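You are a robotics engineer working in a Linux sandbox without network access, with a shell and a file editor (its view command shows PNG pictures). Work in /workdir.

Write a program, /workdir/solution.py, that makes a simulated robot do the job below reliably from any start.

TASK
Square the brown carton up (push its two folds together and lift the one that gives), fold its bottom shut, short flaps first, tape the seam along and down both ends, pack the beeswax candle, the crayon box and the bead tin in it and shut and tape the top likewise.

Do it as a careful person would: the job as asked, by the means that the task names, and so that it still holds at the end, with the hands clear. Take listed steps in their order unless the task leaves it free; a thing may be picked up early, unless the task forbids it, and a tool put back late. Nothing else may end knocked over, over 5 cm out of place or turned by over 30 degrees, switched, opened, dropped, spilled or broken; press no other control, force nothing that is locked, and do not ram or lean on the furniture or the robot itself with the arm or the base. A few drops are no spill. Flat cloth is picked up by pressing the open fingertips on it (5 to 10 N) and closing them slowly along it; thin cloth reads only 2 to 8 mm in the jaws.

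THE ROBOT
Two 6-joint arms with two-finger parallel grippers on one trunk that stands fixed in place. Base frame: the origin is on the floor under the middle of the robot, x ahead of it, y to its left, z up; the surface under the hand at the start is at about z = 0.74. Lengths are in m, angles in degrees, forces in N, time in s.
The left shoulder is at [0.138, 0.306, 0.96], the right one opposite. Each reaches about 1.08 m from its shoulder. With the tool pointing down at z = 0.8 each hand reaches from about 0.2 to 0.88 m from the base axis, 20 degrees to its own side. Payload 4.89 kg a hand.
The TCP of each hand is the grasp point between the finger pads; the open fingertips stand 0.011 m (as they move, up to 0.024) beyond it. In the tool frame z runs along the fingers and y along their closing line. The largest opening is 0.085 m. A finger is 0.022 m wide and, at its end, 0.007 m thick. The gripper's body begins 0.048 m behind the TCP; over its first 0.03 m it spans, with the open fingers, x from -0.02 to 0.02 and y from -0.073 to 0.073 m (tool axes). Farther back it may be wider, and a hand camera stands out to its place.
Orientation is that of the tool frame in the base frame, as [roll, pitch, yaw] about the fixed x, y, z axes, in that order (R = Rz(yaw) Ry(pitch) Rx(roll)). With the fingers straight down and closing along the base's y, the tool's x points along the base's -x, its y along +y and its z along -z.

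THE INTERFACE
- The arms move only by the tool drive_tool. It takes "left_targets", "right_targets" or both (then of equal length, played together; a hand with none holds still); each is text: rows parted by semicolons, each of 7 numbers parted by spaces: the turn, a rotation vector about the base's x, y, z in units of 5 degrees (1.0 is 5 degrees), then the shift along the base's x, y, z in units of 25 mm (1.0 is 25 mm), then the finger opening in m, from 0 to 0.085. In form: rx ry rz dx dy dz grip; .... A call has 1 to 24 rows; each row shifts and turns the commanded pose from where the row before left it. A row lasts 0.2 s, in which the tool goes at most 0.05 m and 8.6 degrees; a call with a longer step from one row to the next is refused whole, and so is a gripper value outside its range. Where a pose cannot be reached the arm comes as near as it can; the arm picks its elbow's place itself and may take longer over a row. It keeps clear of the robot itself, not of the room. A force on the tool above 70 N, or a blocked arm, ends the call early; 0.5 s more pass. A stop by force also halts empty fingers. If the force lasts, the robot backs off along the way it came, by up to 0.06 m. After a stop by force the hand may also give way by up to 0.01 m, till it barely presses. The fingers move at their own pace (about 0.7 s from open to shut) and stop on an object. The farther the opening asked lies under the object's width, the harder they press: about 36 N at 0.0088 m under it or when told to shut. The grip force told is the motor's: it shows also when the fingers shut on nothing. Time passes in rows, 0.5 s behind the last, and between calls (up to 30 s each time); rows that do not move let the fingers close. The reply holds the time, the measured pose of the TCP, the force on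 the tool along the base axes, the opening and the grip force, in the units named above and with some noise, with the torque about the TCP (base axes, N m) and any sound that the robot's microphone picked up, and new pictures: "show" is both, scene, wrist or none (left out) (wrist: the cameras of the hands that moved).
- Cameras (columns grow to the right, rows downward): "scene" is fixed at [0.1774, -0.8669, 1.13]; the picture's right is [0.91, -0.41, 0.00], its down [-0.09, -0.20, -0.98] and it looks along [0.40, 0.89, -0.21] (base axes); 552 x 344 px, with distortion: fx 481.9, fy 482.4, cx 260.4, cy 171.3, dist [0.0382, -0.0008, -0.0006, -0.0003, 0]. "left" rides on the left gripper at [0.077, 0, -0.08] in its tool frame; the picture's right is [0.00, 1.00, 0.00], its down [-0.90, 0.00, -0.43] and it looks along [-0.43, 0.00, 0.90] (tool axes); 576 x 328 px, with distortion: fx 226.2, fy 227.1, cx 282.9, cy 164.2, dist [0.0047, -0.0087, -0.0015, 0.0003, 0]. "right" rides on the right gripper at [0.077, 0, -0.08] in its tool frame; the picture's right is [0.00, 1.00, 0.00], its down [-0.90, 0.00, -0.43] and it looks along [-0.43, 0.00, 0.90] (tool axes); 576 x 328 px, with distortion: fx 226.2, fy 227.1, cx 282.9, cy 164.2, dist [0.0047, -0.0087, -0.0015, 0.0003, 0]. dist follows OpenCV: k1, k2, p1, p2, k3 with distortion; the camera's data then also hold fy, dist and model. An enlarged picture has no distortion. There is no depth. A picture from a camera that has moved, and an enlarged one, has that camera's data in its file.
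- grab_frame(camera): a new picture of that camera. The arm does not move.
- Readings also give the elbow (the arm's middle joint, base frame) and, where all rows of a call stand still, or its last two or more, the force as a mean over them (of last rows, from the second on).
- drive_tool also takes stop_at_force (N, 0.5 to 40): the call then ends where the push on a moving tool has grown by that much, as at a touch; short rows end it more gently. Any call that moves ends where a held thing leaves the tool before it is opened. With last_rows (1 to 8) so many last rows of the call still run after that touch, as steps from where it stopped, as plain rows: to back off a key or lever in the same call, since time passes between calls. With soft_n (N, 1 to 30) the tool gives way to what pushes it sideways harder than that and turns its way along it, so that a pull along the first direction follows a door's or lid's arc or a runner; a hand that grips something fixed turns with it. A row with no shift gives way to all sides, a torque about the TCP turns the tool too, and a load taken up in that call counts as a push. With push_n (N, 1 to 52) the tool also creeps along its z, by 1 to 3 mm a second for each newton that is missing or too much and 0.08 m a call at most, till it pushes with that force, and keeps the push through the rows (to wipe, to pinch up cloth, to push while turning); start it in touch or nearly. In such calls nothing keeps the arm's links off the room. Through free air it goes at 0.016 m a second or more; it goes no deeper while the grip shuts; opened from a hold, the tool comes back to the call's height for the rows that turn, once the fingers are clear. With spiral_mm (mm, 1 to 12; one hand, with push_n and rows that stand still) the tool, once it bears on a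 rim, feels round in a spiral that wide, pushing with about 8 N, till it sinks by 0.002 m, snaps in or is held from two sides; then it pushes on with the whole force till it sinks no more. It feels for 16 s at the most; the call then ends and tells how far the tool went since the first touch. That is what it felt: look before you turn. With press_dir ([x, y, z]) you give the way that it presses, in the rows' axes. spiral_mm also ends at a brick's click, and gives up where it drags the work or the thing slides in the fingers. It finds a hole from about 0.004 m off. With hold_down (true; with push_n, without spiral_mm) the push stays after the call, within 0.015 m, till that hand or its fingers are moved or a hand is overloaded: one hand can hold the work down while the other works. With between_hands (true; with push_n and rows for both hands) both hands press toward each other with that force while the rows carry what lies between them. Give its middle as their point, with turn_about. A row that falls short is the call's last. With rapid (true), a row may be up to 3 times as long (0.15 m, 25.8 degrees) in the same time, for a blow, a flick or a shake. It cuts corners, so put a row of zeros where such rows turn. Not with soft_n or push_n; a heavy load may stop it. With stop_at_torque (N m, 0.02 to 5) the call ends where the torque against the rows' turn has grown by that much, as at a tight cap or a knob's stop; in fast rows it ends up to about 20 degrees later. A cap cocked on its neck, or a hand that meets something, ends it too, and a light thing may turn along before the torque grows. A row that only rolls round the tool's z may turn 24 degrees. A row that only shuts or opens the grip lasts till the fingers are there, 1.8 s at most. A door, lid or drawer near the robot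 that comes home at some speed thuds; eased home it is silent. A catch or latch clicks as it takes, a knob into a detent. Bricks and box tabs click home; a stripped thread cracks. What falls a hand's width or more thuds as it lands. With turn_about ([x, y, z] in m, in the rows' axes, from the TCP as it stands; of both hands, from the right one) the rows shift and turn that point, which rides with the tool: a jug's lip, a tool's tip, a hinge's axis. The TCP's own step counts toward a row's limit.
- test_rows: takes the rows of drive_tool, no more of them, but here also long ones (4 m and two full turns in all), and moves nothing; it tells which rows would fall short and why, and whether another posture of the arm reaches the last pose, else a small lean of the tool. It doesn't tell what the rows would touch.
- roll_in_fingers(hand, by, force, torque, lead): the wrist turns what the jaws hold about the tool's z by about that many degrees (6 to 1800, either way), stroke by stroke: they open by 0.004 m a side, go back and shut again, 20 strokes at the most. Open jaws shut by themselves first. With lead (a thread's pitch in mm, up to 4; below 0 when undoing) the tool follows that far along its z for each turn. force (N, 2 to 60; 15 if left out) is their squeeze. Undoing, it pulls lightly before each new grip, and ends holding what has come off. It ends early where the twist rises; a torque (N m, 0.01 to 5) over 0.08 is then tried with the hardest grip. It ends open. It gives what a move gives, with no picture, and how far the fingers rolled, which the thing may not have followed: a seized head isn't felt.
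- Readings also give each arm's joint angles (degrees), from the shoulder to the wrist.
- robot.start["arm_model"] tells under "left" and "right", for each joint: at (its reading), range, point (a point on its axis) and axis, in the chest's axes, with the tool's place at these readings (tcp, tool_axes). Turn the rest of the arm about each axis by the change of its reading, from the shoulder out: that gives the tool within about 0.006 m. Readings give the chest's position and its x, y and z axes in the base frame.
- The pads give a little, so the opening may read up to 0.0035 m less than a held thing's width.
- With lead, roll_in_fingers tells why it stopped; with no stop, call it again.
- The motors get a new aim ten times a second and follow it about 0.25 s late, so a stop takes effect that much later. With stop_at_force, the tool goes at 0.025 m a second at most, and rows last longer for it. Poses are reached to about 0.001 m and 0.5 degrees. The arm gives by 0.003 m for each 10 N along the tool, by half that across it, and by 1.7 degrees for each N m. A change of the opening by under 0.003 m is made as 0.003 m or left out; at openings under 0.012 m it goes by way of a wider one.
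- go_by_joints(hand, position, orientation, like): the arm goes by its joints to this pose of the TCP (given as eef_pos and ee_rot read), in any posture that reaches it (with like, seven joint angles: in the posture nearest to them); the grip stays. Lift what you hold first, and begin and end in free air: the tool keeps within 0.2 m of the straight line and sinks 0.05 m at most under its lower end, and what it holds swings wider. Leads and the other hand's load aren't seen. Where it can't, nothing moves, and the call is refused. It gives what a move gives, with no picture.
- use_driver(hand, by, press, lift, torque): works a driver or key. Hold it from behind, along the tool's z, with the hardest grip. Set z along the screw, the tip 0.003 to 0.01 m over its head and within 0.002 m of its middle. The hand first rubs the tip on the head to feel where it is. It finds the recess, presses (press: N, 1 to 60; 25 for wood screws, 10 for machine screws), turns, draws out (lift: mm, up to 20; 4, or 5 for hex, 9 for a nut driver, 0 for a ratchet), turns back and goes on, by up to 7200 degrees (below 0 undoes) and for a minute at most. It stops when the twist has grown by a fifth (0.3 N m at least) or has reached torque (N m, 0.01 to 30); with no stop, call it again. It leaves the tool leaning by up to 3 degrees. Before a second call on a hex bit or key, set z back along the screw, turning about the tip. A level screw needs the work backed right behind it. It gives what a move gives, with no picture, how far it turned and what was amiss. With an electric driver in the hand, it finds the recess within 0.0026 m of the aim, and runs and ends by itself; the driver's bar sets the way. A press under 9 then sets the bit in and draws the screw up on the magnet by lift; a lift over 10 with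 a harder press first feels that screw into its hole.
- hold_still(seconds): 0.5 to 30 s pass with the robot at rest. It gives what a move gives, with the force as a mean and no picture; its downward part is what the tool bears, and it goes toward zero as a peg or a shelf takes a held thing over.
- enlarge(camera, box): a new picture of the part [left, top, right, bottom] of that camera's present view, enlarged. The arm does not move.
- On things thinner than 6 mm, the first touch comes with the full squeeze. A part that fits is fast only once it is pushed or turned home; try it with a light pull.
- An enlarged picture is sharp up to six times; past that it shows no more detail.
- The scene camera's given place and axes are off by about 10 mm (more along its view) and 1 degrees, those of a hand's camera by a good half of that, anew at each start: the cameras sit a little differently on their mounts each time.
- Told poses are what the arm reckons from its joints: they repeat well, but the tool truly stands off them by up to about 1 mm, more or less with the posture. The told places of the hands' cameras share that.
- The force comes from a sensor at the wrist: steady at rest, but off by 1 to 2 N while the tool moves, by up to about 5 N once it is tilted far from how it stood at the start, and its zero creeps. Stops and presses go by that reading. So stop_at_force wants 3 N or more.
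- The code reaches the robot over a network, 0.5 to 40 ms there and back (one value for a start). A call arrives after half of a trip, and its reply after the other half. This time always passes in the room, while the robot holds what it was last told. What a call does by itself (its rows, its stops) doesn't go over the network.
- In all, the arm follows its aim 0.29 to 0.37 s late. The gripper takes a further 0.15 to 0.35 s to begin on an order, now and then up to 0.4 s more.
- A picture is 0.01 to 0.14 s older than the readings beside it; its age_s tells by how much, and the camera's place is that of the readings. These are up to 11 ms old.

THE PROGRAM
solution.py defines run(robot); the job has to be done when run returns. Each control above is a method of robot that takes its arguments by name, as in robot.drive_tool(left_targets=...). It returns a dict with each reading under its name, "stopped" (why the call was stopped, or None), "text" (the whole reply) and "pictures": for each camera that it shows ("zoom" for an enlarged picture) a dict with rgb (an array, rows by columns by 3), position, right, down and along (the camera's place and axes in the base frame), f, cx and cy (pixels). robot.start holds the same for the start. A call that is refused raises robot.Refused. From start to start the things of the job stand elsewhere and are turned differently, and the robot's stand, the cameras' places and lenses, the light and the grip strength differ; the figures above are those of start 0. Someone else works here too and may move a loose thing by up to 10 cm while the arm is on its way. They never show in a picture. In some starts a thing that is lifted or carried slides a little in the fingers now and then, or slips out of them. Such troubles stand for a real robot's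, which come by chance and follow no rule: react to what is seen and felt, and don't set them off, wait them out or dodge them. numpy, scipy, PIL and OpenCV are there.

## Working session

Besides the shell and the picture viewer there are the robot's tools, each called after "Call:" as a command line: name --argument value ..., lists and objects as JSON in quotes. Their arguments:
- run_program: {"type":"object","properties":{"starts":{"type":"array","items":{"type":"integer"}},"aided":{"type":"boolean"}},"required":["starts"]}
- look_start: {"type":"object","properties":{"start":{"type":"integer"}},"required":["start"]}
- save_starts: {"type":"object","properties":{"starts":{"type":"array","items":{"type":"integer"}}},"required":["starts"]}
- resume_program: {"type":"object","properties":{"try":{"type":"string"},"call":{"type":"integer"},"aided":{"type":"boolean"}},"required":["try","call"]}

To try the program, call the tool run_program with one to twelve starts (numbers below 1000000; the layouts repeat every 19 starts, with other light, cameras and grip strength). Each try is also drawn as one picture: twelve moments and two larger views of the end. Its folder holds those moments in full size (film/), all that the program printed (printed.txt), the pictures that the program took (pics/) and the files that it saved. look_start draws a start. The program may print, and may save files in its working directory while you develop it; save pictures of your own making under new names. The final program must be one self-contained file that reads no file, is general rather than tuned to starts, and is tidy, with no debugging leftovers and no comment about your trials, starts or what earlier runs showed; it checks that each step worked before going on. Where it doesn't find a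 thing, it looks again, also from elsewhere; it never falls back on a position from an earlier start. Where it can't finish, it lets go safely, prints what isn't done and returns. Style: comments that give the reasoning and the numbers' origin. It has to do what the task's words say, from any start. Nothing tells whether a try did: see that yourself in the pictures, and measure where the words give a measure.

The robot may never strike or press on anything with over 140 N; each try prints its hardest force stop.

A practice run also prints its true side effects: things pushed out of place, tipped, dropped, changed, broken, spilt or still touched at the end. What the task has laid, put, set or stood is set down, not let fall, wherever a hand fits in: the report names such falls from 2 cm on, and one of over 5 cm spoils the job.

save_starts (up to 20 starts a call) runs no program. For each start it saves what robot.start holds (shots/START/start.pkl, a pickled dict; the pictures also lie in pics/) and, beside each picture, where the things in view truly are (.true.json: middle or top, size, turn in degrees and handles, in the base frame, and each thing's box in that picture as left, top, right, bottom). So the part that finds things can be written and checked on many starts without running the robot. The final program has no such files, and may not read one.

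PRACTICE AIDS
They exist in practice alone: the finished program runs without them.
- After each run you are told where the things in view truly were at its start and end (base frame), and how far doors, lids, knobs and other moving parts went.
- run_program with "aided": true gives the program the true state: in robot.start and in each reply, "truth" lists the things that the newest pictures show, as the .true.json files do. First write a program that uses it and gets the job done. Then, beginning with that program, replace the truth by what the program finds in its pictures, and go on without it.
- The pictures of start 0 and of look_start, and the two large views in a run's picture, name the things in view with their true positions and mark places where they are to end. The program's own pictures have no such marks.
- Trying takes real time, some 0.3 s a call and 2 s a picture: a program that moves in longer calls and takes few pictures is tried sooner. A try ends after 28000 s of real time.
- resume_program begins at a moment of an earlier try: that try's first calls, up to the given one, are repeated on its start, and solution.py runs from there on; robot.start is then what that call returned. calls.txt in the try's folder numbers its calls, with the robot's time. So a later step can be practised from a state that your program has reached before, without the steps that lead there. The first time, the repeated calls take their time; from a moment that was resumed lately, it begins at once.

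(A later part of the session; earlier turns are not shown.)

```bash
cd /workdir && head -c 1500 runs/079_start2003/calls.txt; echo; wc runs/079_start2003/calls.txt; ls runs/079_start2003/pics | wc -l; cat res.sh mk.sh final.sh lg.sh sm.sh fl.sh; cat dev/hook.py
```

```text
1 1.8 s drive_tool
2 1.8 s grab_frame
3 1.9 s grab_frame
4 8.1 s drive_tool
5 8.1 s grab_frame
6 8.2 s grab_frame
7 12.2 s drive_tool
8 12.2 s grab_frame
9 12.3 s grab_frame
10 14.6 s drive_tool
11 14.6 s grab_frame
12 14.7 s grab_frame
13 17.4 s drive_tool
14 17.4 s grab_frame
15 26.6 s drive_tool
16 26.7 s grab_frame
17 26.7 s grab_frame
18 29.0 s drive_tool
19 30.5 s drive_tool
20 32.5 s drive_tool
21 33.8 s drive_tool
22 35.1 s drive_tool
23 36.4 s drive_tool
24 40.4 s drive_tool
25 42.1 s drive_tool
26 43.8 s drive_tool
27 43.8 s grab_frame
28 43.9 s grab_frame
29 46.7 s drive_tool
30 46.7 s grab_frame
31 46.8 s grab_frame
32 48.7 s drive_tool
33 50.2 s drive_tool
34 52.1 s drive_tool
35 55.3 s drive_tool
36 60.8 s drive_tool
37 61.9 s drive_tool
38 64.7 s drive_tool
39 66.4 s drive_tool
40 71.1 s drive_tool
41 74.1 s drive_tool
42 76.8 s drive_tool
43 76.8 s grab_frame
44 76.9 s grab_frame
45 81.3 s drive_tool
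46 81.3 s grab_frame
47 81.4 s grab_frame
48 83.3 s drive_tool
49 87.4 s drive_tool
50 90.8 s drive_tool
51 92.1 s drive_tool
52 93.8 s drive_tool
53 95.2 s drive_tool
54 100.5 s drive_tool
55 100.5 s grab_frame
56 100.6 s grab_frame
57 103.3 s drive_tool
58 103.3 s grab_frame
59 103.4 s grab_frame
60 104.9 s drive_tool
61 111.1 s drive_tool
62 112.8 s drive_tool
63 115.2 s drive_tool
64 118.7 s drive_tool
65 121.8 s drive_tool
66 123.0 s drive_tool
67 126.1 s drive_tool
68 128.2 s drive_tool
69 130.9 s drive_tool
70 130.9 s grab_frame
71 131.0 s grab_frame
72 135
  559  2236 12733 runs/079_start2003/calls.txt
218
#!/bin/bash
# res.sh try call [statefile|-] experiment.py : builds solution.py for a resume
cd /workdir
python - "$@" > dev/_state.py <<'PY'
import sys,pickle,zlib,base64,glob,os
t,n,f=sys.argv[1:4]
if f=='-':
    c=[(int(p.split('_')[-1][:-4]),p) for p in glob.glob(f'runs/{t}/state_*.pkz')]; c=[x for x in c if x[0]<=int(n)]
    f=max(c)[1] if c else f'runs/{t}/survey.pkl'
if f.endswith('pkz'): b=open(f,'rb').read()
else:
    d=pickle.load(open(f,'rb')); b=zlib.compress(pickle.dumps({k:d[k] for k in('job','room','cams')}))
print(f'FIRST={n}\nSTATE="{base64.b64encode(b).decode()}"'); print('state from',f,file=sys.stderr)
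PY
./mk.sh dev/hook.py dev/_state.py "${@:4}"
#!/bin/bash
cd /workdir; cat src/*.py "$@" > solution.py; python -m py_compile solution.py
#!/bin/bash
# the final program: src without its log/probe/note lines
cd /workdir; cat src/*.py | grep -vE '^\s*(log|probe|note)\(' > solution.py; python -m py_compile solution.py; grep -nE '\b(log|probe|note)\(' solution.py | grep -v np.log
#!/bin/bash
# lg.sh run from to : log lines of calls from..to
awk -v a=$2 -v b=$3 '{ if (match($0,/^ *\[?[0-9]+/)) { s=substr($0,RSTART,RLENGTH); gsub(/[^0-9]/,"",s); n=s+0 } if (n>=a && n<=b) print }' runs/$1/log.txt | sed -e 's/np.int64//g; s/; the commanded.*//; s/, approached as far as the arm can//' | cut -c1-${4:-170}
#!/bin/bash
# sm.sh run : mishaps and checks of all starts of a run
for d in runs/$1_start*; do echo "== $d"; grep -E 'MISHAP|thud|\] tape \[|\] slid|DONE|bring near|blocked|out of reach|Error' $d/log.txt | sed -e 's/; the commanded.*//; s/, approached.*//; s/0\.\([0-9]\)/.\1/g; s/, / /g' | cut -c1-${2:-130}; done
#!/bin/bash
# fl.sh RUN B|T : fold log, short
X=$([ $2 = T ] && echo B || echo T)
cat runs/$1_*/log.txt | grep -v 'keep\|unmoved' | sed -E "s/(back|front|right|left)W=[0-9.]+ //g; s/(left|right)$X=[-0-9.]+ //g; s/p=[-0-9.,]+ //g; s/ w=[0-9.]+//g; s/ a=[0-9.]+//g; s/ e=[-0-9.,]+//g; s/ tilt=90//; s/; the commanded.*//; s/(back|front|left|right)([BT])=/\1\2/g; s/back/b/g; s/front/f/g; s/left/l/g; s/right/r/g; s/ +\[[0-9]+\] +true://; s/ t=[0-9]+//; s/, 0\.(866|79[0-9])\]/]/" | cut -c1-150 | tr '\n' ' ' | sed -E 's/ (\[[0-9]+\] )/\n\1/g'

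# ---- development hooks
import pickle,time,traceback,zlib,base64,os
np.set_printoptions(precision=4,suppress=True,linewidth=250)
LOG=open('log.txt','w')
def say(*a): print(*a,file=LOG,flush=True)
STATE=None; FIRST=0; WHY={}
def note(scores): WHY.clear(); WHY.update({k:v[0] for k,v in scores.items() if len(v)})
class Spy:
    def __init__(s,robot): s.r=robot; s.start=robot.start; s.Refused=robot.Refused; s.pics=[]; s.truth={}; s.n=FIRST; s.t=0; s.new={}; s.note(robot.start,'start')
    def note(s,r,name):
        t=r.get('truth')
        if 'left_eef_pos' in r: s.last={k:v for k,v in r.items() if 'eef' in k or 'ee_rot' in k}
        if t:
            if isinstance(t,dict): t=t.get('things',t)
            for k in t: s.truth[k['name']]=k; s.new[k['name']]=k
        for c,p in r.get('pictures',{}).items():
            s.pics.append(dict(p,cam=c,n=s.n,tag=name,truth={k['name']:k for k in t or []},reading=s.last))
        s.t=r.get('time_s',s.t)
        for l in r['text'].split('\n'):
            if l.startswith('heard') or 'out of reach' in l: say('   ',s.n,l[:200])
        if r.get('stopped'): say('   ',s.n,r['stopped'][:100])
    def __getattr__(s,name):
        def f(**kw):
            r=getattr(s.r,name)(**kw); s.n+=1; s.note(r,name); return r
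        return f
    def state(s,job):
        d={k:v for k,v in job.__dict__.items() if k not in('arms','eyes','room','seen','views')}; d['places']={t.name:p for t,p in job.places.items()}; d['lies']={t.name:LIES[t].index(l) for t,l in job.lies.items()}; d['packed']=[t.name for t in job.packed]
        return dict(job=d,room=job.room.__dict__ if job.room else None,loads={h:(t.name,p) for h,(t,p) in job.arms.loads.items()},cams={h:(c.error,c.gains) for h,c in job.eyes.cameras.items()},aim=job.arms.aim)
    def dump(s,job): pickle.dump(dict(s.state(job),pics=s.pics,truth=s.truth),open('survey.pkl','wb'))
def carton_truth(T):
    o=''
    for k,v in sorted(T.items()):
        if 'now' in v and 'carton' in k: o+=f"{k[13:].replace(' flap','').replace(' bottom','B').replace(' top','T').replace(' wall','W')}={v['now']:.0f} "
    c=T.get('brown carton')
    if c: o+=f"c={c['centre']} yaw={c['yaw']} tilt={c.get('tilt')}"
    return o
def fmt(x):
    if isinstance(x,dict): return {k:fmt(v) for k,v in x.items()}
    if isinstance(x,(list,tuple)): return [fmt(v) for v in x]
    if isinstance(x,np.ndarray): return np.round(x.astype(float),4).tolist()
    return round(float(x),4) if isinstance(x,(float,np.floating)) else x
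def log(*a):
    say(f'[{SPY.n} t={SPY.t:.0f}]',*map(fmt,a))
    if SPY.new and a[0] in('carton','flat'): say('      true:',carton_truth(SPY.new)); SPY.new={}
    if a[0].startswith('STEP'):
        st=SPY.state(JOB)
        if st['room']: st['room']={k:v for k,v in st['room'].items()}
        open(f'state_{SPY.n}.pkz','wb').write(zlib.compress(pickle.dumps(st)))
def tr(tag='',cams='scene'):
    SPY.new={}
    for c in cams.split(): SPY.grab_frame(camera=c)
    say(f'   [{SPY.n}] {tag} true:',carton_truth(SPY.new))
def rep(tag=''):
    a=JOB.arms; o=f'[{SPY.n} t={SPY.t:.0f}] {tag}'
    f=lambda a,n=1:','.join('%.*f'%(n,x) for x in a)
    for h in HANDS:
        p,R=a.pose(h); o+=f' |{h[0]} p={f(p,4)} e={f((p-a.aim[h][0])*1000)} a={apart(a.pose(h),a.aim[h])[1]:.1f} F={f(a.force(h))} w={a.width(h)*1000:.1f}'
    say(o)
def restore(st):
    job=Job.__new__(Job); job.arms=Arms(SPY); job.eyes=Eyes.__new__(Eyes); job.eyes.robot,job.eyes.arms,job.eyes.cameras=SPY,job.arms,{}
    for h,(e,g) in st['cams'].items():
        c=job.eyes.cameras[h]=Camera.__new__(Camera); c.error,c.gains,c.features,c.pairs=e,g,[],[]
    job.room=Room.__new__(Room); job.room.__dict__.update(st['room']); job.__dict__.update(dict(taped=[],state=None,shape=None,packed=[],lies={}),**st['job']); N={t.name:t for t in LIES}; job.lies={t:LIES[t][job.lies.get(t.name,0)] for t in LIES}; job.packed=[N[n] for n in job.packed]; job.arms.loads={h:(N[n],p) for h,(n,p) in st.get('loads',{}).items()}; job.places={t:job.places[t.name] for t in (FLAT,GUN,*GOODS)}
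    if job.gun_home is None: job.gun_home=job.places[GUN].copy()
    if not hasattr(job,'gun_rest'): job.gun_rest=job.gun_home.copy()
    for h in HANDS: job.arms.aim[h]=st['aim'][h] if 'aim' in st and apart(st['aim'][h],job.arms.pose(h))[0]<0.008 else (*job.arms.pose(h),min(0.085,round(job.arms.width(h),3)))
    return job
def run(robot):
    global SPY,JOB
    SPY=Spy(robot); JOB=restore(pickle.loads(zlib.decompress(base64.b64decode(STATE)))) if STATE else Job(SPY)
    try: main(JOB)
    except Exception: say('\n'.join(l for l in traceback.format_exc().split('\n') if 'File' in l or not l.startswith(' '))[-700:]); print(traceback.format_exc()[-200:])
    finally: SPY.dump(JOB)
def gun_truth():
    t=SPY.new.get('blue tape gun')
    if not t: return ''
    p,R=JOB.arms.pose('right'); GRIP=np.array([-0.052,-0.0175,0]); T=leaning(X,41)@R.T; c=T@(np.array(t['centre'])-p)+GRIP; h=T@(np.array(t['handles'][0])-p)+GRIP
    return 'true hold [%.4f %.4f %.1f]'%(-0.052-c[0],-(h[2]+(c[2]-h[2])*.45),41-np.degrees(np.arctan2(c[2]-h[2],.094)))
def probe(tag,hand=None):
    tr(tag,hand or 'scene'); t=SPY.new.get('blue tape gun',{}); say('      ',gun_truth(),t.get('centre'),t.get('yaw'),t.get('tilt')); rep()
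BEGIN=None; END=None
def main(job):
    steps=job.steps(); names=[n[0] for n in steps]
    for step in steps[names.index(BEGIN) if BEGIN else 0:]:
        if step[0]==END: break
        if job.room: log('STEP',step[0])
        job.do(*step)
    job.park(*HANDS); log('DONE'); print('DONE')
```

```bash
cd /workdir && sed -n 1330,1948p solution.py
```

```text
        A thing that can't be put back is set down on whatever is below it.
        """
        arms = self.arms
        try:
            for hand in [hand for hand in arms.loads if not arms.holds(hand)]:
                self.forget_load(hand)
            for hand in [hand for hand in HANDS if hand not in arms.loads]:
                with contextlib.suppress(OutOfReach):
                    arms.move(0.015, **{hand: shifted(arms.aim[hand], -0.04 * arms.aim[hand][1][:, 2])})
            for hand in HANDS:
                with contextlib.suppress(OutOfReach):
                    arms.rise(hand, self.HIGH)
            for hand, (_, back) in list(arms.loads.items()):
                self.park(OTHER[hand])
                self.carry(hand, back)
        except Slipped:
            self.recover()
        except Failed:
            for hand in list(arms.loads):
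                self.forget_load(hand)
                with contextlib.suppress(Failed):
                    lowest = shifted(arms.aim[hand], (TABLE + 0.026 - arms.aim[hand][0][2]) * Z)
                    arms.move(0.005, stop_at_force=6, **{hand: lowest})
                with contextlib.suppress(Failed):
                    arms.set_opening(hand, 0.085)
                    arms.rise(hand, self.HIGH)


# ---------------------------------------------------------------- the job

class Job(Worker):

    # -- choosing the place to work

    def look_around(self):
        views, self.places = self.eyes.survey()
        self.room = Room(views, self.places[FLAT], self.places[GUN])
        self.gun_home, self.gun_rest = self.places[GUN].copy(), self.places[GUN].copy()
        coarse = box(np.arange(-0.2, 0.21, 0.01), np.arange(-0.2, 0.21, 0.02), range(-50, 31, 10))
        fine = box(np.arange(-0.012, 0.013, 0.003), np.arange(-0.02, 0.021, 0.005), range(-4, 5, 2))
        self.site = self.carton = self.best_site(self.best_site(self.places[FLAT] * [1, 1, 0] + coarse) + fine)

    def site_ease(self, sites):
        """For these places and headings of the carton, the ease of the hardest of all steps."""
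        feet = all_placed(sites, FOOT)
        ease = np.minimum(self.room.lookup(self.room.to_edge, feet) / 0.02, self.room.gaps(feet) / 0.03).min(axis=1)
        ease = np.where(ease > 0.45, np.minimum(ease, 1.6), -99)
        steps = [[taping_ends(rim, part, v) for v in TAPINGS[part]] for rim in RIM.values() for part in (0, 1)]
        steps += [[ends(rolling(*heights, slope)) for slope in SLOPES] for heights in ((0.1135, 0.0555), (0.12, 0.12))]
        steps += [[ends(squaring(lean)) for lean in (0, 30)]]
        steps += [[ends(creasing(rim, variant)) for variant in CREASINGS] for rim in RIM.values()]
        for variants in steps:
            hopeful = ease >= min(-0.5, ease.max() - 0.6)
            easiest = np.max([self.room.ease(sites[hopeful], **ways) for ways in variants], axis=0)
            ease[hopeful] = np.minimum(ease[hopeful], easiest)
            ease[~hopeful] = -99
        return ease

    def best_site(self, sites):
        ease = self.site_ease(sites)
        return sites[np.argmax(ease - np.abs(sites[:, 2]) / 50)]

    # -- squaring

    def find_flat(self):
        """Measure the flat carton; returns its frame, with x along its folds."""
        near = self.places[FLAT]
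        for distance, lean in ((0.43, 22), (0.55, 10)):
            views = self.eyes.look_aslant(near + [0, 0, 90], 0, distance, lean)
            rough = search(views, FLAT, near, 0.2, near[2] + np.arange(-45, 46, 5))[0]
            place, confirmed = self.eyes.measure(views, FLAT, rough)
            if confirmed > 0.5:
                self.places[FLAT] = place
                return place + [0, 0, 90]
        raise Failed('the flat carton is not to be seen')

    def place_for_flat(self, here):
        """Where the flat carton has to lie so that the fingers get at both folds; None if it lies well."""
        moves = box(np.arange(-0.08, 0.121, 0.01), np.arange(-0.12, 0.121, 0.005), range(-25, 26, 5))
        frames, edge = np.r_[[here], self.site + moves], FLAT_OUTLINE @ turn(Z, 90)
        first, *later = (all_placed(here + share * (frames - here), edge) for share in (0, 0.33, 0.66, 1))
        keep = self.room.gaps(np.concatenate(later, axis=1)).min(axis=1) >= min(self.room.gaps(first).min(), 0.005) - 0.001
        keep &= self.room.lookup(self.room.to_edge, later[-1]).min(axis=1) > -0.05
        frames = np.r_[[here], frames[keep]]
        _, left, right = pairs(0, [[shifted(pose, -0.035 * Y) for pose in folds(angle, 0, -0.004)] for angle in (0, 25)])
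        ease = self.room.ease(frames, left=left, right=right)
        ease[0] -= max(abs(here[2] - self.site[2]) - 25, 0) / 5       # in the air it is turned by 30 degrees at most
        far = sum(np.linalg.norm((frames - end) * [1, 1, 0.002], axis=1) for end in (here, self.site))
        best = np.argmax(np.minimum(ease, 1.2) - 2 * far)
        return frames[best] if ease[0] < 0.5 and ease[best] > ease[0] + 0.2 else None

    def drag(self, here, goal):
        """Slide the flat carton with a shut hand pressed on either half of it."""
        def hands(variant, height):
            x, y, lean = variant
            return {hand: [fingertips([x, y * side, height], leaning(level(-55 * side), lean), 0.0)]
                    for hand, side in SIDE.items()}

        def pressing(hand, frame):          # the carton is 11 mm thick there, and the arm gives 0.4 mm a newton
            return lambda force: on(frame, hands(variant, 0.0125 - 0.0004 * force)[hand][0])

        variant = self.easiest([here, goal], box((0, -0.04), (0.14, 0.11), (15, 45)), lambda v: hands(v, 0.011))
        self.come_to(here, (0, *hands(variant, 0.1).values()))
        self.play(here, [(0.045, *hands(variant, 0.03).values())], rest=2)
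        told = self.bear(6, 3, self.idle(), -Z, **{hand: pressing(hand, here) for hand in HANDS})
        frames = np.linspace(here, goal, 9)
        self.arms.move(0.008, 2, **{hand: [pressing(hand, frame)(told[hand]) for frame in frames] for hand in HANDS})
        self.places[FLAT] = goal - [0, 0, 90]
        self.play(goal, [(0.02, *hands(variant, 0.1).values())])

    def square(self):
        """Push the two folds together, lift the left one, which gives, and bend the walls past the right angle."""
        here = self.find_flat()
        for _ in range(3):
            goal = self.place_for_flat(here)
            if goal is None:
                break
            self.drag(here, goal)
            here = self.find_flat()
        # The hinge between the two lower walls lies 0.035 right of the middle; it ends 0.075 left of the site.
        start, end = here - 0.035 * level(here[2] + 90), self.site + 0.075 * level(self.site[2] + 90)
        down = pairs(0.04, [[shifted(p, rise * Z) for p in folds(0, 0, -0.007)] for rise in (0.12, 0.02)])
        self.come_to(start, down)
        place, confirmed = self.eyes.measure([self.eyes.look(hand) for hand in HANDS], FLAT, self.places[FLAT])
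        if confirmed < 0.45 or np.linalg.norm((place - self.places[FLAT])[:2]) > 0.008:
            raise Failed('the flat carton is not where it was seen')
        self.play(start, [down, pairs(0.01, [folds(0, 0, -0.007)])], rest=2)
        idle = self.idle()
        self.play(start, [pairs(0.004, [folds(0, 0, 0.0085)])], rest=2)
        self.check_squeeze(start, idle, 10, 35)
        self.play(start, [pairs(0.01, [folds(angle, 0, squeeze) for angle, squeeze in (
            (1, 0.0085), (2, 0.0085), (3, 0.0085), (4, 0.008), (6, 0.008), (10, 0.007), (15, 0.006), (20, 0.005))])], rest=2)
        self.check_squeeze(start, idle, 5, 30)
        rows = [on(start + (end - start) * share, list(folds(*row))) for share, *row in (
            (0, 25, 5, 0.004), (0.1, 27, 15, 0.003, 0.005), (0.3, 29.5, 24, 0.0025, 0.007), (0.5, 32, 32, 0.002, 0.008),
            (0.7, 35, 35, 0.002, 0.009), (0.9, 38, 38, 0.002, 0.01), (1, 45, 45, 0.002, 0.01))]
        self.arms.move(0.012, left=[row[0] for row in rows], right=[row[1] for row in rows])
        self.play(self.site, squaring(self.easiest(self.site, (0, 30), lambda lean: ends(squaring(lean)))))
        self.carton = self.site - 0.015 * level(self.site[2] + 90)

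    # -- the squared carton

    def fit_carton(self, views, state, near):
        """The numbers of a state's model within 0.12 of a place, and the share of its outline that is confirmed."""
        model, _, shape, spread = STATES[state]
        expected = np.r_[near, shape]
        found, confirmed = max((fit(views, model, start, [0.015, 0.015, 5, *spread])
                                for start in (expected, sweep(views, model, expected, 0.12))), key=lambda f: f[1])
        in_sight = np.mean([len(outline(view, [solid for solid, _ in model(found)])[0]) for view in views])
        return found, confirmed * ramp(in_sight, 0, 60) * np.all(np.abs(found[3:] - shape) < 4 * np.array(spread))

    def carton_is(self, goal):
        """Measure the carton, and tell whether it has reached this state or is still as it was.

        If it is not where it was left, it is sought all around from farther off, and then measured there.
        """
        states = sorted({goal, self.state} - {'flat'})
        for distance, lean in ((0.43, 22), (0.55, 10), (0.43, 22)):
            self.views = self.eyes.look_aslant(self.carton, STATES[goal][1], distance, lean)
            shifts = box((0, -0.2, 0.2), (0, -0.2, 0.2), (0, -60, 60)) if distance > 0.5 else [0]
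            state, found, confirmed = max(((state, *self.fit_carton(self.views, state, self.carton + shift))
                                           for state in states for shift in shifts), key=lambda option: option[2])
            if confirmed > 0.5:
                moved, self.carton = np.linalg.norm((found[:3] - self.carton)[:2]), found[:3]
                if moved < 0.06 or distance < 0.5:
                    self.state, self.shape = state, found[3:]
                    return state == goal
        if self.state != 'flat':
            raise Failed('the carton does not stand as it should')
        return False

    def check_unmoved(self, views, within=(0.018, 0.012, 6)):
        """Make sure that nothing has moved the carton since it was measured.

        A close view shows few of its edges, which other places may fit as well; so the old place is tried first.
        """
        model, _, _, spread = STATES[self.state]
        expected = np.r_[self.carton, self.shape]
        stays = fit(views, model, expected, [0.001, 0.001, 0.4, *spread], (6, 3, 2))[1]
        found, confirmed = fit(views, model, expected, [0.015, 0.015, 5, *spread], (24, 16, 10, 6, 3, 2))
        off = (found[:3] - self.carton) @ turn(Z, self.carton[2])
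        if stays < max(0.4, confirmed) and (confirmed < 0.25 or np.any(np.abs(off) > within)):
            raise Failed('the carton is not where it was seen')

    def approach(self, stroke):
        self.come_to(self.carton, stroke)
        self.check_unmoved([self.eyes.look(hand) for hand in HANDS])

    def roll_over(self, before, after, angle=90, goal=None):
        """Turn the carton over by angle between both hands, and set it down at the goal, or else at the site."""
        lean, goal = self.shape[0] if self.state == 'squared' else 0, self.site if goal is None else goal
        slope = self.easiest([self.carton, goal], [slope - 45 + angle / 2 for slope in SLOPES],
                             lambda slope: ends(rolling(before, after, slope, lean, angle)))
        come, squeeze, roll, *leave = rolling(before, after, slope, lean, angle)
        self.approach(come)
        self.play(self.carton, [come], rest=2)
        idle = self.idle()
        self.play(self.carton, [squeeze], rest=2)
        self.check_squeeze(self.carton, idle, 4, 18)
        frames = np.linspace(self.carton, goal, len(roll[1]))
        self.arms.move(roll[0], **{hand: list(map(on, frames, way)) for hand, way in zip(HANDS, roll[1:])})
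        self.carton = goal
        self.play(goal, leave)

    def clamp_height(self):
        return RIM[self.state.split()[0]] - 0.04

    def carry_to(self, goal):
        self.carton_is(self.state)
        self.roll_over(self.clamp_height(), self.clamp_height(), 0, goal)
        self.carton_is(self.state)

    def keep_at_site(self):
        """Carry the carton back if it has been pushed to where the work is hard; tells if it had to."""
        here, there = (self.site_ease(place[None])[0] for place in (self.carton, self.site))
        if here < min(0.4, there - 0.4):
            self.tidy_gun()
            self.carry_to(self.site)
            return True

    def make_way(self):
        """Carry the carton away from a gun that has fallen too close to it; tells if it had to."""
        handle = placed(self.places[GUN], -0.06 * X)
        if from_box(handle, self.carton, (0.114, 0.0785), 0.23) > 0.12:
            return False
        goals = self.carton + box(np.arange(-0.15, 0.151, 0.01), np.arange(-0.2, 0.21, 0.02), (0,))
        self.room.mark_gun(self.places[GUN])
        first, *later = (self.room.gaps(all_placed(self.carton + share * (goals - self.carton), FOOT)).min(axis=1)
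                         for share in (0, 0.33, 0.66, 1))
        goals = goals[(np.min(later, axis=0) >= np.minimum(first, 0.01))
                      & (self.room.lookup(self.room.to_edge, all_placed(goals, FOOT)).min(axis=1) > 0)]
        ease = np.max([self.room.ease(goals, **ends(rolling(*[self.clamp_height()] * 2, slope - 45, angle=0)))
                       for slope in SLOPES], axis=0)
        gap = np.array([from_box(handle, goal, (0.114, 0.0785), 0.23) for goal in goals])
        score = np.minimum(ease, 0.5) + 10 * np.minimum(gap, 0.14) - np.linalg.norm(goals - self.carton, axis=1)
        self.carry_to(goals[score.argmax()])
        self.room.mark_gun(None)
        return True

    def fold(self, end):
        self.keep_at_site()
        rim = RIM[end]
        come, short, *long = creasing(rim, self.easiest(self.carton, CREASINGS, lambda v: ends(creasing(rim, v))))
        self.approach(come)
        self.play(self.carton, [come])
        if self.play(self.carton, [short], stop_at_force=20):
            self.recover()
            self.carton_is(self.state)
            self.approach(spreading(rim)[0])
            self.play(self.carton, spreading(rim))
            raise Failed('a long flap was in the way of the short ones')
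        self.play(self.carton, long)

    def gaps_around(self, thing):
        """A function that tells how far points are from all that stands around a thing."""
        def gaps(points):
            carton = from_box(points, self.carton, (0.112, 0.077), 0.178 if 'top' in self.state else 0.23, thing is not GUN)
            if thing is GUN:
                return np.minimum(carton, self.room.gaps(points))
            # On the map the goods and their board are one patch, so they are taken one by one instead.
            others = [from_box(points, self.places[other], (0.0425, 0.025) if other is CRAYONS else (0.023, 0.023), 0.043)
< truncated lines 263-326 >
... on(place, pose), height)
        self.places[GUN] = place

    def lay_gun_right(self):
        """Find the gun. If it has fallen, or lies awkwardly, lay it so that it can be taken for taping."""
        self.room.mark_gun(None)
        for _ in range(7):
            self.locate(GUN)
            if self.lies[GUN] is GUN and self.gun_ease(self.places[GUN])[0] > 0.3:
                return
            self.lay_gun_better()
        raise Failed('the tape gun does not lie so that it can be taken')

    def grip_gun(self):
        self.gun_rest = self.place_for_gun('right', at_gun(HELD))
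        self.grip(GUN, 'right', lambda place: on(place, at_gun(TAKEN)))
        self.arms.loads['right'] = GUN, on(self.gun_rest, at_gun(HELD))

    def put_gun_back(self, *way):
        self.carry_gun(*way, shifted(self.arms.loads['right'][1], 0.035 * Z))
        self.set_down('right', self.arms.loads['right'][1])
        self.places[GUN] = self.gun_rest.copy()

    def gun_rests(self):
        off = self.places[GUN] - self.gun_rest
        return self.lies[GUN] is GUN and np.hypot(*off[:2]) < 0.02 and abs(wrap(off[2])) < 10

    def tidy_gun(self):
        if not self.gun_rests():
            self.lay_gun_right()
            self.grip_gun()
            self.arms.rise('right', 0.06, 0.008)
            self.put_gun_back()

    def gun_is_back(self):
        self.locate(GUN)
        self.room.mark_gun(self.places[GUN])
        return self.gun_rests()

    # -- taping

    def measure_hold(self, top):
        """See how the gun sits in the fingers. Tape does not catch under a roller that is 3 degrees askew."""
        self.carry_gun(on(self.carton, before_taping(top)[0]))
        views = self.eyes.look_from(left=on(self.carton, facing_gun(top)))
        self.check_unmoved(views, (0.018, 0.006, 2.5))
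        model = partial(gun_in_hand, self.arms.pose('right'))
        hold, confirmed = fit(views, model, HELD, (0.008, 0.004, 5), (16, 10, 6, 3, 2))
        if confirmed < 0.4 or np.any(np.abs(hold - HELD) > (0.02, 0.01, 9)):
            raise Failed('the tape gun does not sit in the fingers as it should')
        self.arms.loads['right'] = GUN, on(self.gun_rest, at_gun(hold))
        return hold

    def lay_tape(self, end):
        """Roll the tape up the far wall, along the seam and down the near wall, while the left hand holds the carton.

        Tape sticks from 4 N on, and much more than 6 N would pry the gun out of the fingers. The gun may
        slide in them, so where its roller stands is felt anew on the carton's top.
        """
        frame, top, arms, away = self.carton, RIM[end] + 0.0045, self.arms, level(self.carton[2])
        (far_dive, lean), (near_dive, towards) = (
            self.easiest(frame, variants, partial(taping_ends, RIM[end], part)) for part, variants in enumerate(TAPINGS))
        hold = self.measure_hold(top)

        def roller(x, z, dive):
            return on(frame, with_roller(np.array([x, 0, top + z]), dive, hold))

        def seam(x, z, facing, dive, force=6, more=0.0):
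            return on(frame, on_seam(x, top + z, facing, dive, force, hold - more * X))

        def feel_top(x, dive, first, idle):
            told = self.bear(6, first, idle, -Z, right=lambda f: seam(x, 0, 90, dive, more=0.001 * (6 - f)))['right']
            return 0.001 * (told - 6) * X

        def roll_wall(side, dive, heights, force, idle):
            told = force
            for z in heights:
                on_wall = partial(seam, side * 0.114, z, 90 - 90 * side, dive)
                arms.move(0.005, right=on_wall(told))
                told = self.bear(force, told, idle, -side * away, right=on_wall)['right']
            return told

        def pressing(pose):
            return lambda force: on(frame, shifted(pose, -0.00065 * force * Z))

        flaps, side = on_both_flaps(top, lean), beside_seam(top, towards)
        arms.move(0.03, rest=2, left=on(frame, [shifted(flaps, by) for by in ([0.02, 0, 0.07], 0.052 * Z)]))
        idle = self.idle()
        arms.move(0.01, left=pressing(flaps)(16))
        self.bear(13, 16, idle, -Z, left=pressing(flaps))

        # The far wall. Tape that has caught is heard as it comes off the roll; else it is pressed harder.
        arms.move(0.025, rest=2, right=on(frame, before_taping(top, hold)[1:]) + [roller(0.138, -0.06, far_dive)])
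        idle = self.idle()
        for force in (5.7, 7):
            rips = arms.rips
            told = roll_wall(1, far_dive, (-0.06, -0.04, -0.02), force, idle)
            arms.move(0.005, right=[seam(0.114, 0.002, 0, far_dive, told), roller(0.132, 0.006, far_dive)])
            if arms.rips > rips + 1:
                break
            arms.move(0.012, right=[roller(0.136, 0, far_dive), roller(0.136, -0.06, far_dive)])
        else:
            raise Failed('the tape does not catch')

        # The top. Once its far part is taped, the left hand changes over to beside the seam.
        arms.move(0.008, 4, right=[roller(0.13, 0.024, 80), roller(0.115, 0.028, 68), roller(0.102, 0.026, 60)])
        hold += feel_top(0.102, 60, -2, idle)
        arms.move(0.006, right=seam(0.045, 0, 90, 60))
        hold += feel_top(0.045, 60, 6, idle)
        away_left = [0, 0, 0.012], [-0.04, 0, 0.05], [-0.04, 0.14, 0.07]
        arms.move(0.015, left=[on(frame, shifted(flaps, by)) for by in away_left])
        arms.travel(left=on(frame, shifted(side, 0.05 * Z + 0.1 * Y)))
        arms.move(0.006, right=seam(-0.02, 0, 90, 50))
        arms.move(0.02, rest=2, left=on(frame, shifted(side, 0.02 * Z)))
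        self.bear(13, 13, self.idle(), -Z, left=pressing(side))
        hold += feel_top(-0.03, 48, 6, idle)
        arms.move(0.006, right=[seam(-0.06, 0, 90, 42), seam(-0.09, 0, 90, near_dive + 6)])
        hold += feel_top(-0.09, near_dive + 6, 6, idle)

        # The near wall. The roller swings wide round the edge, where it would wedge.
        arms.move(0.005, rest=2, right=[seam(-0.106, 0, 90, near_dive + 4), *(roller(x, z, near_dive) for x, z in (
            (-0.115, 0.013), (-0.126, 0.009), (-0.135, -0.001), (-0.137, -0.009)))])
        roll_wall(-1, near_dive, (-0.009, -0.025, -0.042, -0.06), 6, self.idle())
        self.taped.append(end)

        # The tape parts when the gun is drawn 0.1 away from where it sticks.
        arms.move(0.015, right=on(frame, after_taping(top, near_dive, hold)))
        arms.move(0.015, left=on(frame, shifted(side, 0.06 * Z)))

    def tape(self, end):
        self.lay_gun_right()
        if self.keep_at_site():
            self.lay_gun_right()
        self.grip_gun()
        self.carton_is(self.state)
        self.arms.rise('right', 0.06, 0.008)
        self.lay_tape(end)
        self.put_gun_back()

    def is_taped(self, end):
        """Whether tape is seen every 2 cm along the seam, and 4 cm down both ends.

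        It gleams when seen against the light, so the top is looked at from both ends.
        """
        top = RIM[end] + 0.0045
        self.carton_is(end + ' shut')
        if end not in self.taped:
            return False
        self.taped.remove(end)
        views = list(self.views)
        for side in (-1, 1):
            def poses(lean):
                pose = over_end(top, side, lean)
                return [shifted(pose, -0.11 * side * X + (top + 0.16 - pose[0][2]) * Z), pose]

            hand, lean = self.easiest(self.carton, list(itertools.product(HANDS, (0, 15))), lambda v: {v[0]: poses(v[1])})
            self.park(OTHER[hand])
            for pose in on(self.carton, poses(lean)):
                views += self.eyes.look_from(**{hand: pose})
            self.arms.rise(hand, top + 0.15)
        spots = [([x, 0, top], Z) for x in np.linspace(-0.1, 0.1, 11)]
        spots += [([side * 0.114, 0, top - down], side * X) for side in (-1, 1) for down in (0.016, 0.028, 0.04)]
        contrasts = np.max([[tape_contrast(view, self.carton, *spot) for spot in spots] for view in views], axis=0)
        if contrasts.min() > 0.2:       # bare card gives up to 0.1, tape 0.3 to 1.4
            self.state = end + ' shut'
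        return contrasts.min() > 0.2

    # -- packing

    def grasp_ease(self, thing, hand, frames, lean, off):
        way = [shifted(at_goods(lean, off), height * Z) for height in (0.004, 0.1, 0.2)]
        return self.room.ease(frames, gaps=self.gaps_around(thing), **{hand: way})

    def best_grasp(self, thing, hands, leans, off):
        """The first way to take one of the goods that is easy, or else the easiest: (ease, hand, lean, turn)."""
        turns = np.arange(-180, 180, 10 if self.lies[thing].is_round else 180)
        options = []
        for lean, hand in itertools.product(leans, hands):
            ease = self.grasp_ease(thing, hand, self.places[thing][:3] + turns[:, None] * Z, lean, off)
            options.append((ease.max(), hand, lean, turns[ease.argmax()]))
        return max(options, key=lambda option: min(option[0], 0.5))

    def take(self, thing, hand, lean, turned, off):
        """Pick one of the goods up. It is gripped as high as if it stood on the board, wherever it stands."""
        p, R, _ = shifted(at_goods(lean, off), BOARD * Z)
        opening = self.lies[thing].width - 0.006        # a firm grip, but less than the hardest
        self.grip(thing, hand, lambda place: on(place[:3] + turned * Z, (p, R, opening)), CARRY)
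        self.arms.rise(hand, CARRY)

    def packing_hands(self, thing):
        x, lean, off = SLOTS[thing]
        way = [shifted(at_goods(lean, off), x * X + height * Z) for height in (0, 0.2)]
        ease = {hand: self.room.ease(self.carton, **{hand: way})[0] for hand in HANDS}
        return [hand for hand in HANDS if ease[hand] >= min(0.5, max(ease.values()))]

    def bring_near(self, thing):
        """Fetch a thing that can't be taken as it has to be for packing, and set it down where it can."""
        _, hand, lean, turned = self.best_grasp(thing, HANDS, (0, 20, 30, 40, 48), 0)
        spots = self.carton + box(*[np.arange(-0.3, 0.31, 0.02)] * 2, range(-100, 101, 20))
        local = np.abs((spots - self.carton) @ turn(Z, self.carton[2]))[:, :2]
        spots = spots[((local - [0.114, 0.0785]).max(axis=1) > 0.07) & (self.room.lookup(self.room.to_things, spots) > 0.06)
                      & (self.room.lookup(self.room.to_edge, spots) > 0.05)]
        ease = np.minimum(self.grasp_ease(thing, hand, spots, lean, 0), np.max(
            [self.grasp_ease(thing, h, spots, *SLOTS[thing][1:]) for h in self.packing_hands(thing)], axis=0))
        spot = spots[np.argmax(np.minimum(ease, 0.8) - np.linalg.norm((spots - self.places[thing][:3])[:, :2], axis=1))]
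        self.take(thing, hand, lean, turned, 0)
        self.carry(hand, (*on(spot, shifted(at_goods(lean), 0.004 * Z))[:2], self.arms.aim[hand][2]), CARRY)
        self.places[thing] = np.r_[spot, 0]
        self.locate(thing)

    def pack(self, thing):
        x, lean, off = SLOTS[thing]
        self.keep_at_site()
        self.locate(thing)
        if self.best_grasp(thing, self.packing_hands(thing), (lean,), off)[0] < 0.1:
            self.bring_near(thing)
        _, hand, _, turned = self.best_grasp(thing, self.packing_hands(thing), (lean,), off)
        self.take(thing, hand, lean, turned, off)
        width = self.lies[thing].width

        def at(x, height, opening=width - 0.006):
            return (*on(self.carton, shifted(at_goods(lean, off), x * X + height * Z))[:2], opening)

        entry = x - 0.015 * np.sign(x) * (abs(x) > 0.03)
        self.check_unmoved(self.eyes.look_from(**{hand: self.above(hand, at(entry, 0), CARRY)}))
        self.arms.move(0.025, **{hand: [at(entry, 0.07), at(x, 0.05)]}, rest=1)
        if self.lower(hand, at(x, 0.01)) > 0.024:       # more than it can have slid in the fingers
            raise Failed(f'the {thing.name} meets something on its way into the carton')
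        self.release(hand, width + 0.008)
        self.arms.move(0.02, **{hand: [at(x, 0.05, width + 0.008), at(entry, 0.07, width + 0.008)]})
        self.arms.rise(hand, self.HIGH)
        self.places[thing] = np.r_[self.carton + x * level(self.carton[2]), 0.0075]
        self.packed.append(thing)

    def is_packed(self, thing):
        """Whether the thing has been set down in the carton and is seen there."""
        if thing in self.packed:
            hand = self.packing_hands(thing)[0]
            view, = self.eyes.look_from(**{hand: self.eyes.viewpoint(hand, self.carton, 0.05, 0.42, self.carton[2])})
            _, place, sure = self.eyes.recognise(view, thing, self.places[thing])
            if sure < SURE or np.any(np.abs((place[:3] - self.carton) @ turn(Z, self.carton[2]))[:2] > (0.1, 0.065)):
                self.packed.remove(thing)
        return self.carton_is('top open') and thing in self.packed

    # -- the whole job

    def steps(self):
        """Each step's name, what is done, and the check that it has worked."""
        def closing(end):
            return [(f'fold the {end}', partial(self.fold, end), partial(self.carton_is, end + ' folded')),
                    (f'tape the {end}', partial(self.tape, end), partial(self.is_taped, end)),
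                    (f'put the gun back after taping the {end}', self.tidy_gun, self.gun_is_back)]

        def rolled(name, before, after, state):
            return name, partial(self.roll_over, before, after), partial(self.carton_is, state)

        return [('find the things', self.look_around, lambda: self.site is not None),
                ('square the carton', self.square, partial(self.carton_is, 'squared')),
                rolled('stand it bottom up', 0.1135, 0.126, 'bottom open'), *closing('bottom'),
                rolled('turn it on its end', 0.126, 0.1135, 'on its end'),
                rolled('stand it upright', 0.1135, 0.0555, 'top open'),
                *[(f'pack the {thing.name}', partial(self.pack, thing), partial(self.is_packed, thing)) for thing in GOODS],
                *closing('top')]

    def attempt(self, name, action):
        """What an action or a check returns; after a mishap, None."""
        try:
            return action()
        except Failed as mishap:
            print(f'{name}: {mishap}')
            self.recover()

    def do(self, name, action, worked):
        for _ in range(5):
            self.attempt(name, action)
            if self.attempt(name, worked):
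                return
        raise Failed('five attempts have failed')


def run(robot):
    job = Job(robot)
    steps = job.steps()
    try:
        while steps:
            job.do(*steps[0])
            del steps[0]
        print('The carton is packed, and taped at its bottom and its top.')
    except Exception as reason:         # whatever it is, the hands must not stay loaded
        print(f'Given up: {reason}. Not done: {"; ".join(name for name, *_ in steps)}.')
        job.recover()
    if job.site is not None:
        with contextlib.suppress(Failed):
            job.park(*HANDS)
```

```bash
cd /workdir && awk '{printf "%s:%s%s ", $1, int($2), ($4=="drive_tool"?"":substr($4,1,1))}' runs/079_start2003/calls.txt | fold -w 220 | sed -n 3,16p; ls runs/079_start2003/pics | grep png | tr '\n' ' ' | sed 's/.png//g'
```

```text
:130g 71:131g 72:135 73:139 74:139g 75:143 76:145 77:145g 78:146 79:150 80:151 81:153 82:154 83:155 84:158 85:161 86:162h 87:163 88:165 89:167 90:169 91:169g 92:171 93:171g 94:176 95:178 96:178g 97:179 98:182 99:184 100:
185 101:186 102:188 103:190 104:191h 105:193 106:195 107:197 108:202 109:202g 110:202g 111:207 112:207g 113:207g 114:209 115:212 116:215 117:216 118:218 119:219 120:224 121:224g 122:224g 123:228 124:231 125:231g 126:236 
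127:237 128:237g 129:239 130:242 131:244 132:247 133:247g 134:249 135:254 136:256 137:256g 138:258 139:260 140:262 141:265 142:266 143:268 144:269 145:270 146:272 147:273 148:276 149:280 150:282 151:284 152:285 153:286 1
54:289 155:290 156:292 157:293h 158:296 159:300 160:304 161:306 162:309 163:310 164:312 165:313 166:317 167:318 168:322 169:324 170:325 171:326 172:328 173:329 174:330 175:332 176:333 177:334 178:336 179:337 180:338 181:
342 182:344 183:347 184:351 185:353 186:354h 187:356 188:358 189:360 190:364 191:364g 192:364g 193:368 194:370 195:370g 196:372 197:372g 198:373 199:379 200:379g 201:381 202:381g 203:383 204:388 205:388g 206:394 207:396 
208:396g 209:397 210:400 211:402 212:406 213:406g 214:408 215:413 216:414 217:414g 218:417 219:419 220:420 221:424 222:425 223:427 224:428 225:429 226:431 227:432 228:434 229:436 230:440 231:442 232:444 233:445 234:447 2
35:448 236:449 237:452 238:453 239:454 240:456 241:457 242:458 243:459 244:461 245:462 246:463 247:465 248:466h 249:467 250:468 251:469 252:473 253:477 254:487 255:489 256:490h 257:492 258:493 259:496 260:500 261:500g 26
2:500g 263:504 264:507 265:507g 266:512 267:514 268:514g 269:515 270:518 271:520 272:524 273:524g 274:525 275:530 276:532 277:532g 278:535 279:537 280:538 281:541 282:543 283:544 284:546 285:547 286:548 287:550 288:551 2
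89:554 290:558 291:560 292:561 293:563 294:564 295:567 296:568 297:570 298:571h 299:574 300:578 301:582 302:584 303:587 304:588 305:590 306:591 307:595 308:596 309:597 310:602 311:603 312:604 313:606 314:607 315:608 316:
610 317:611 318:612 319:614 320:615 321:616 322:618 323:622 324:623 325:627 326:631 327:633 328:634h 329:636 330:637 331:639 332:644 333:644g 334:644g 335:648 336:650 337:650g 338:652 339:652g 340:653 341:658 342:658g 34
3:661 344:661g 345:663 346:668 347:668g 348:673 349:673g 350:673g 351:675 352:677 353:681 354:682 355:684 356:685 357:691 358:691g 359:691g 360:695 361:695g 362:695g 363:697 364:699 365:703 366:704 367:706 368:707 369:71
2 370:712g 371:712g 372:717 373:719 374:719g 375:723 376:724 377:724g 378:726 379:729 380:731 381:733 382:736 383:736g 384:739 385:742 386:743h 387:744 388:746 389:748 390:749 391:749g 392:753 393:753g 394:753g 395:757 3
96:761 397:761g 398:766 399:767 400:767g 401:768 402:772 403:773 404:775 405:780 406:780g 407:782 408:785 409:786h 410:788 411:789 412:791 413:793 414:793g 415:797 416:797g 417:797g 418:802 419:804 420:804g 421:806 422:8
08 423:808g 424:810 425:813 426:815 427:817 428:820 429:828 430:830 431:831h 432:833 433:835 434:837 435:840 436:840g 437:845 438:846 439:846g 440:847 441:850 442:853 443:855 444:859 445:859g 446:862 447:864 448:865h 449
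000_left 000_right 000_scene 002_left 003_right 006_left 007_right 009_left 010_right 013_left 014_right 016_left 019_left 020_right 032_left 033_right 036_left 037_right 053_left 054_right 057_left 058_right 069_left 070_right 072_left 073_right 087_left 088_right 092_right 096_right 112_right 115_right 118_right 133_left 134_right 137_left 138_right 147_left 148_right 152_right 155_right 161_left 165_left 226_left 227_right 230_right 232_right 235_right 237_right 241_right 244_right 250_left 254_left 301_left 302_right 306_right 309_right 314_left 319_left 378_left 379_right 382_right 384_right 388_right 390_right 393_right 395_left 396_right 404_left 405_right 408_left 409_right 417_left 418_right 421_right 424_right 431_right 439_right 441_left 442_right 445_right 448_right 455_right 463_right 465_left 466_right 469_right 472_right 486_right 489_right 496_right 504_right 506_left 507_right 509_left 510_right 522_left 523_right 526_right 529_right 534_left 538_left 598_left 599_right 603_right 605_right 608_right 610_right 613_right 
```

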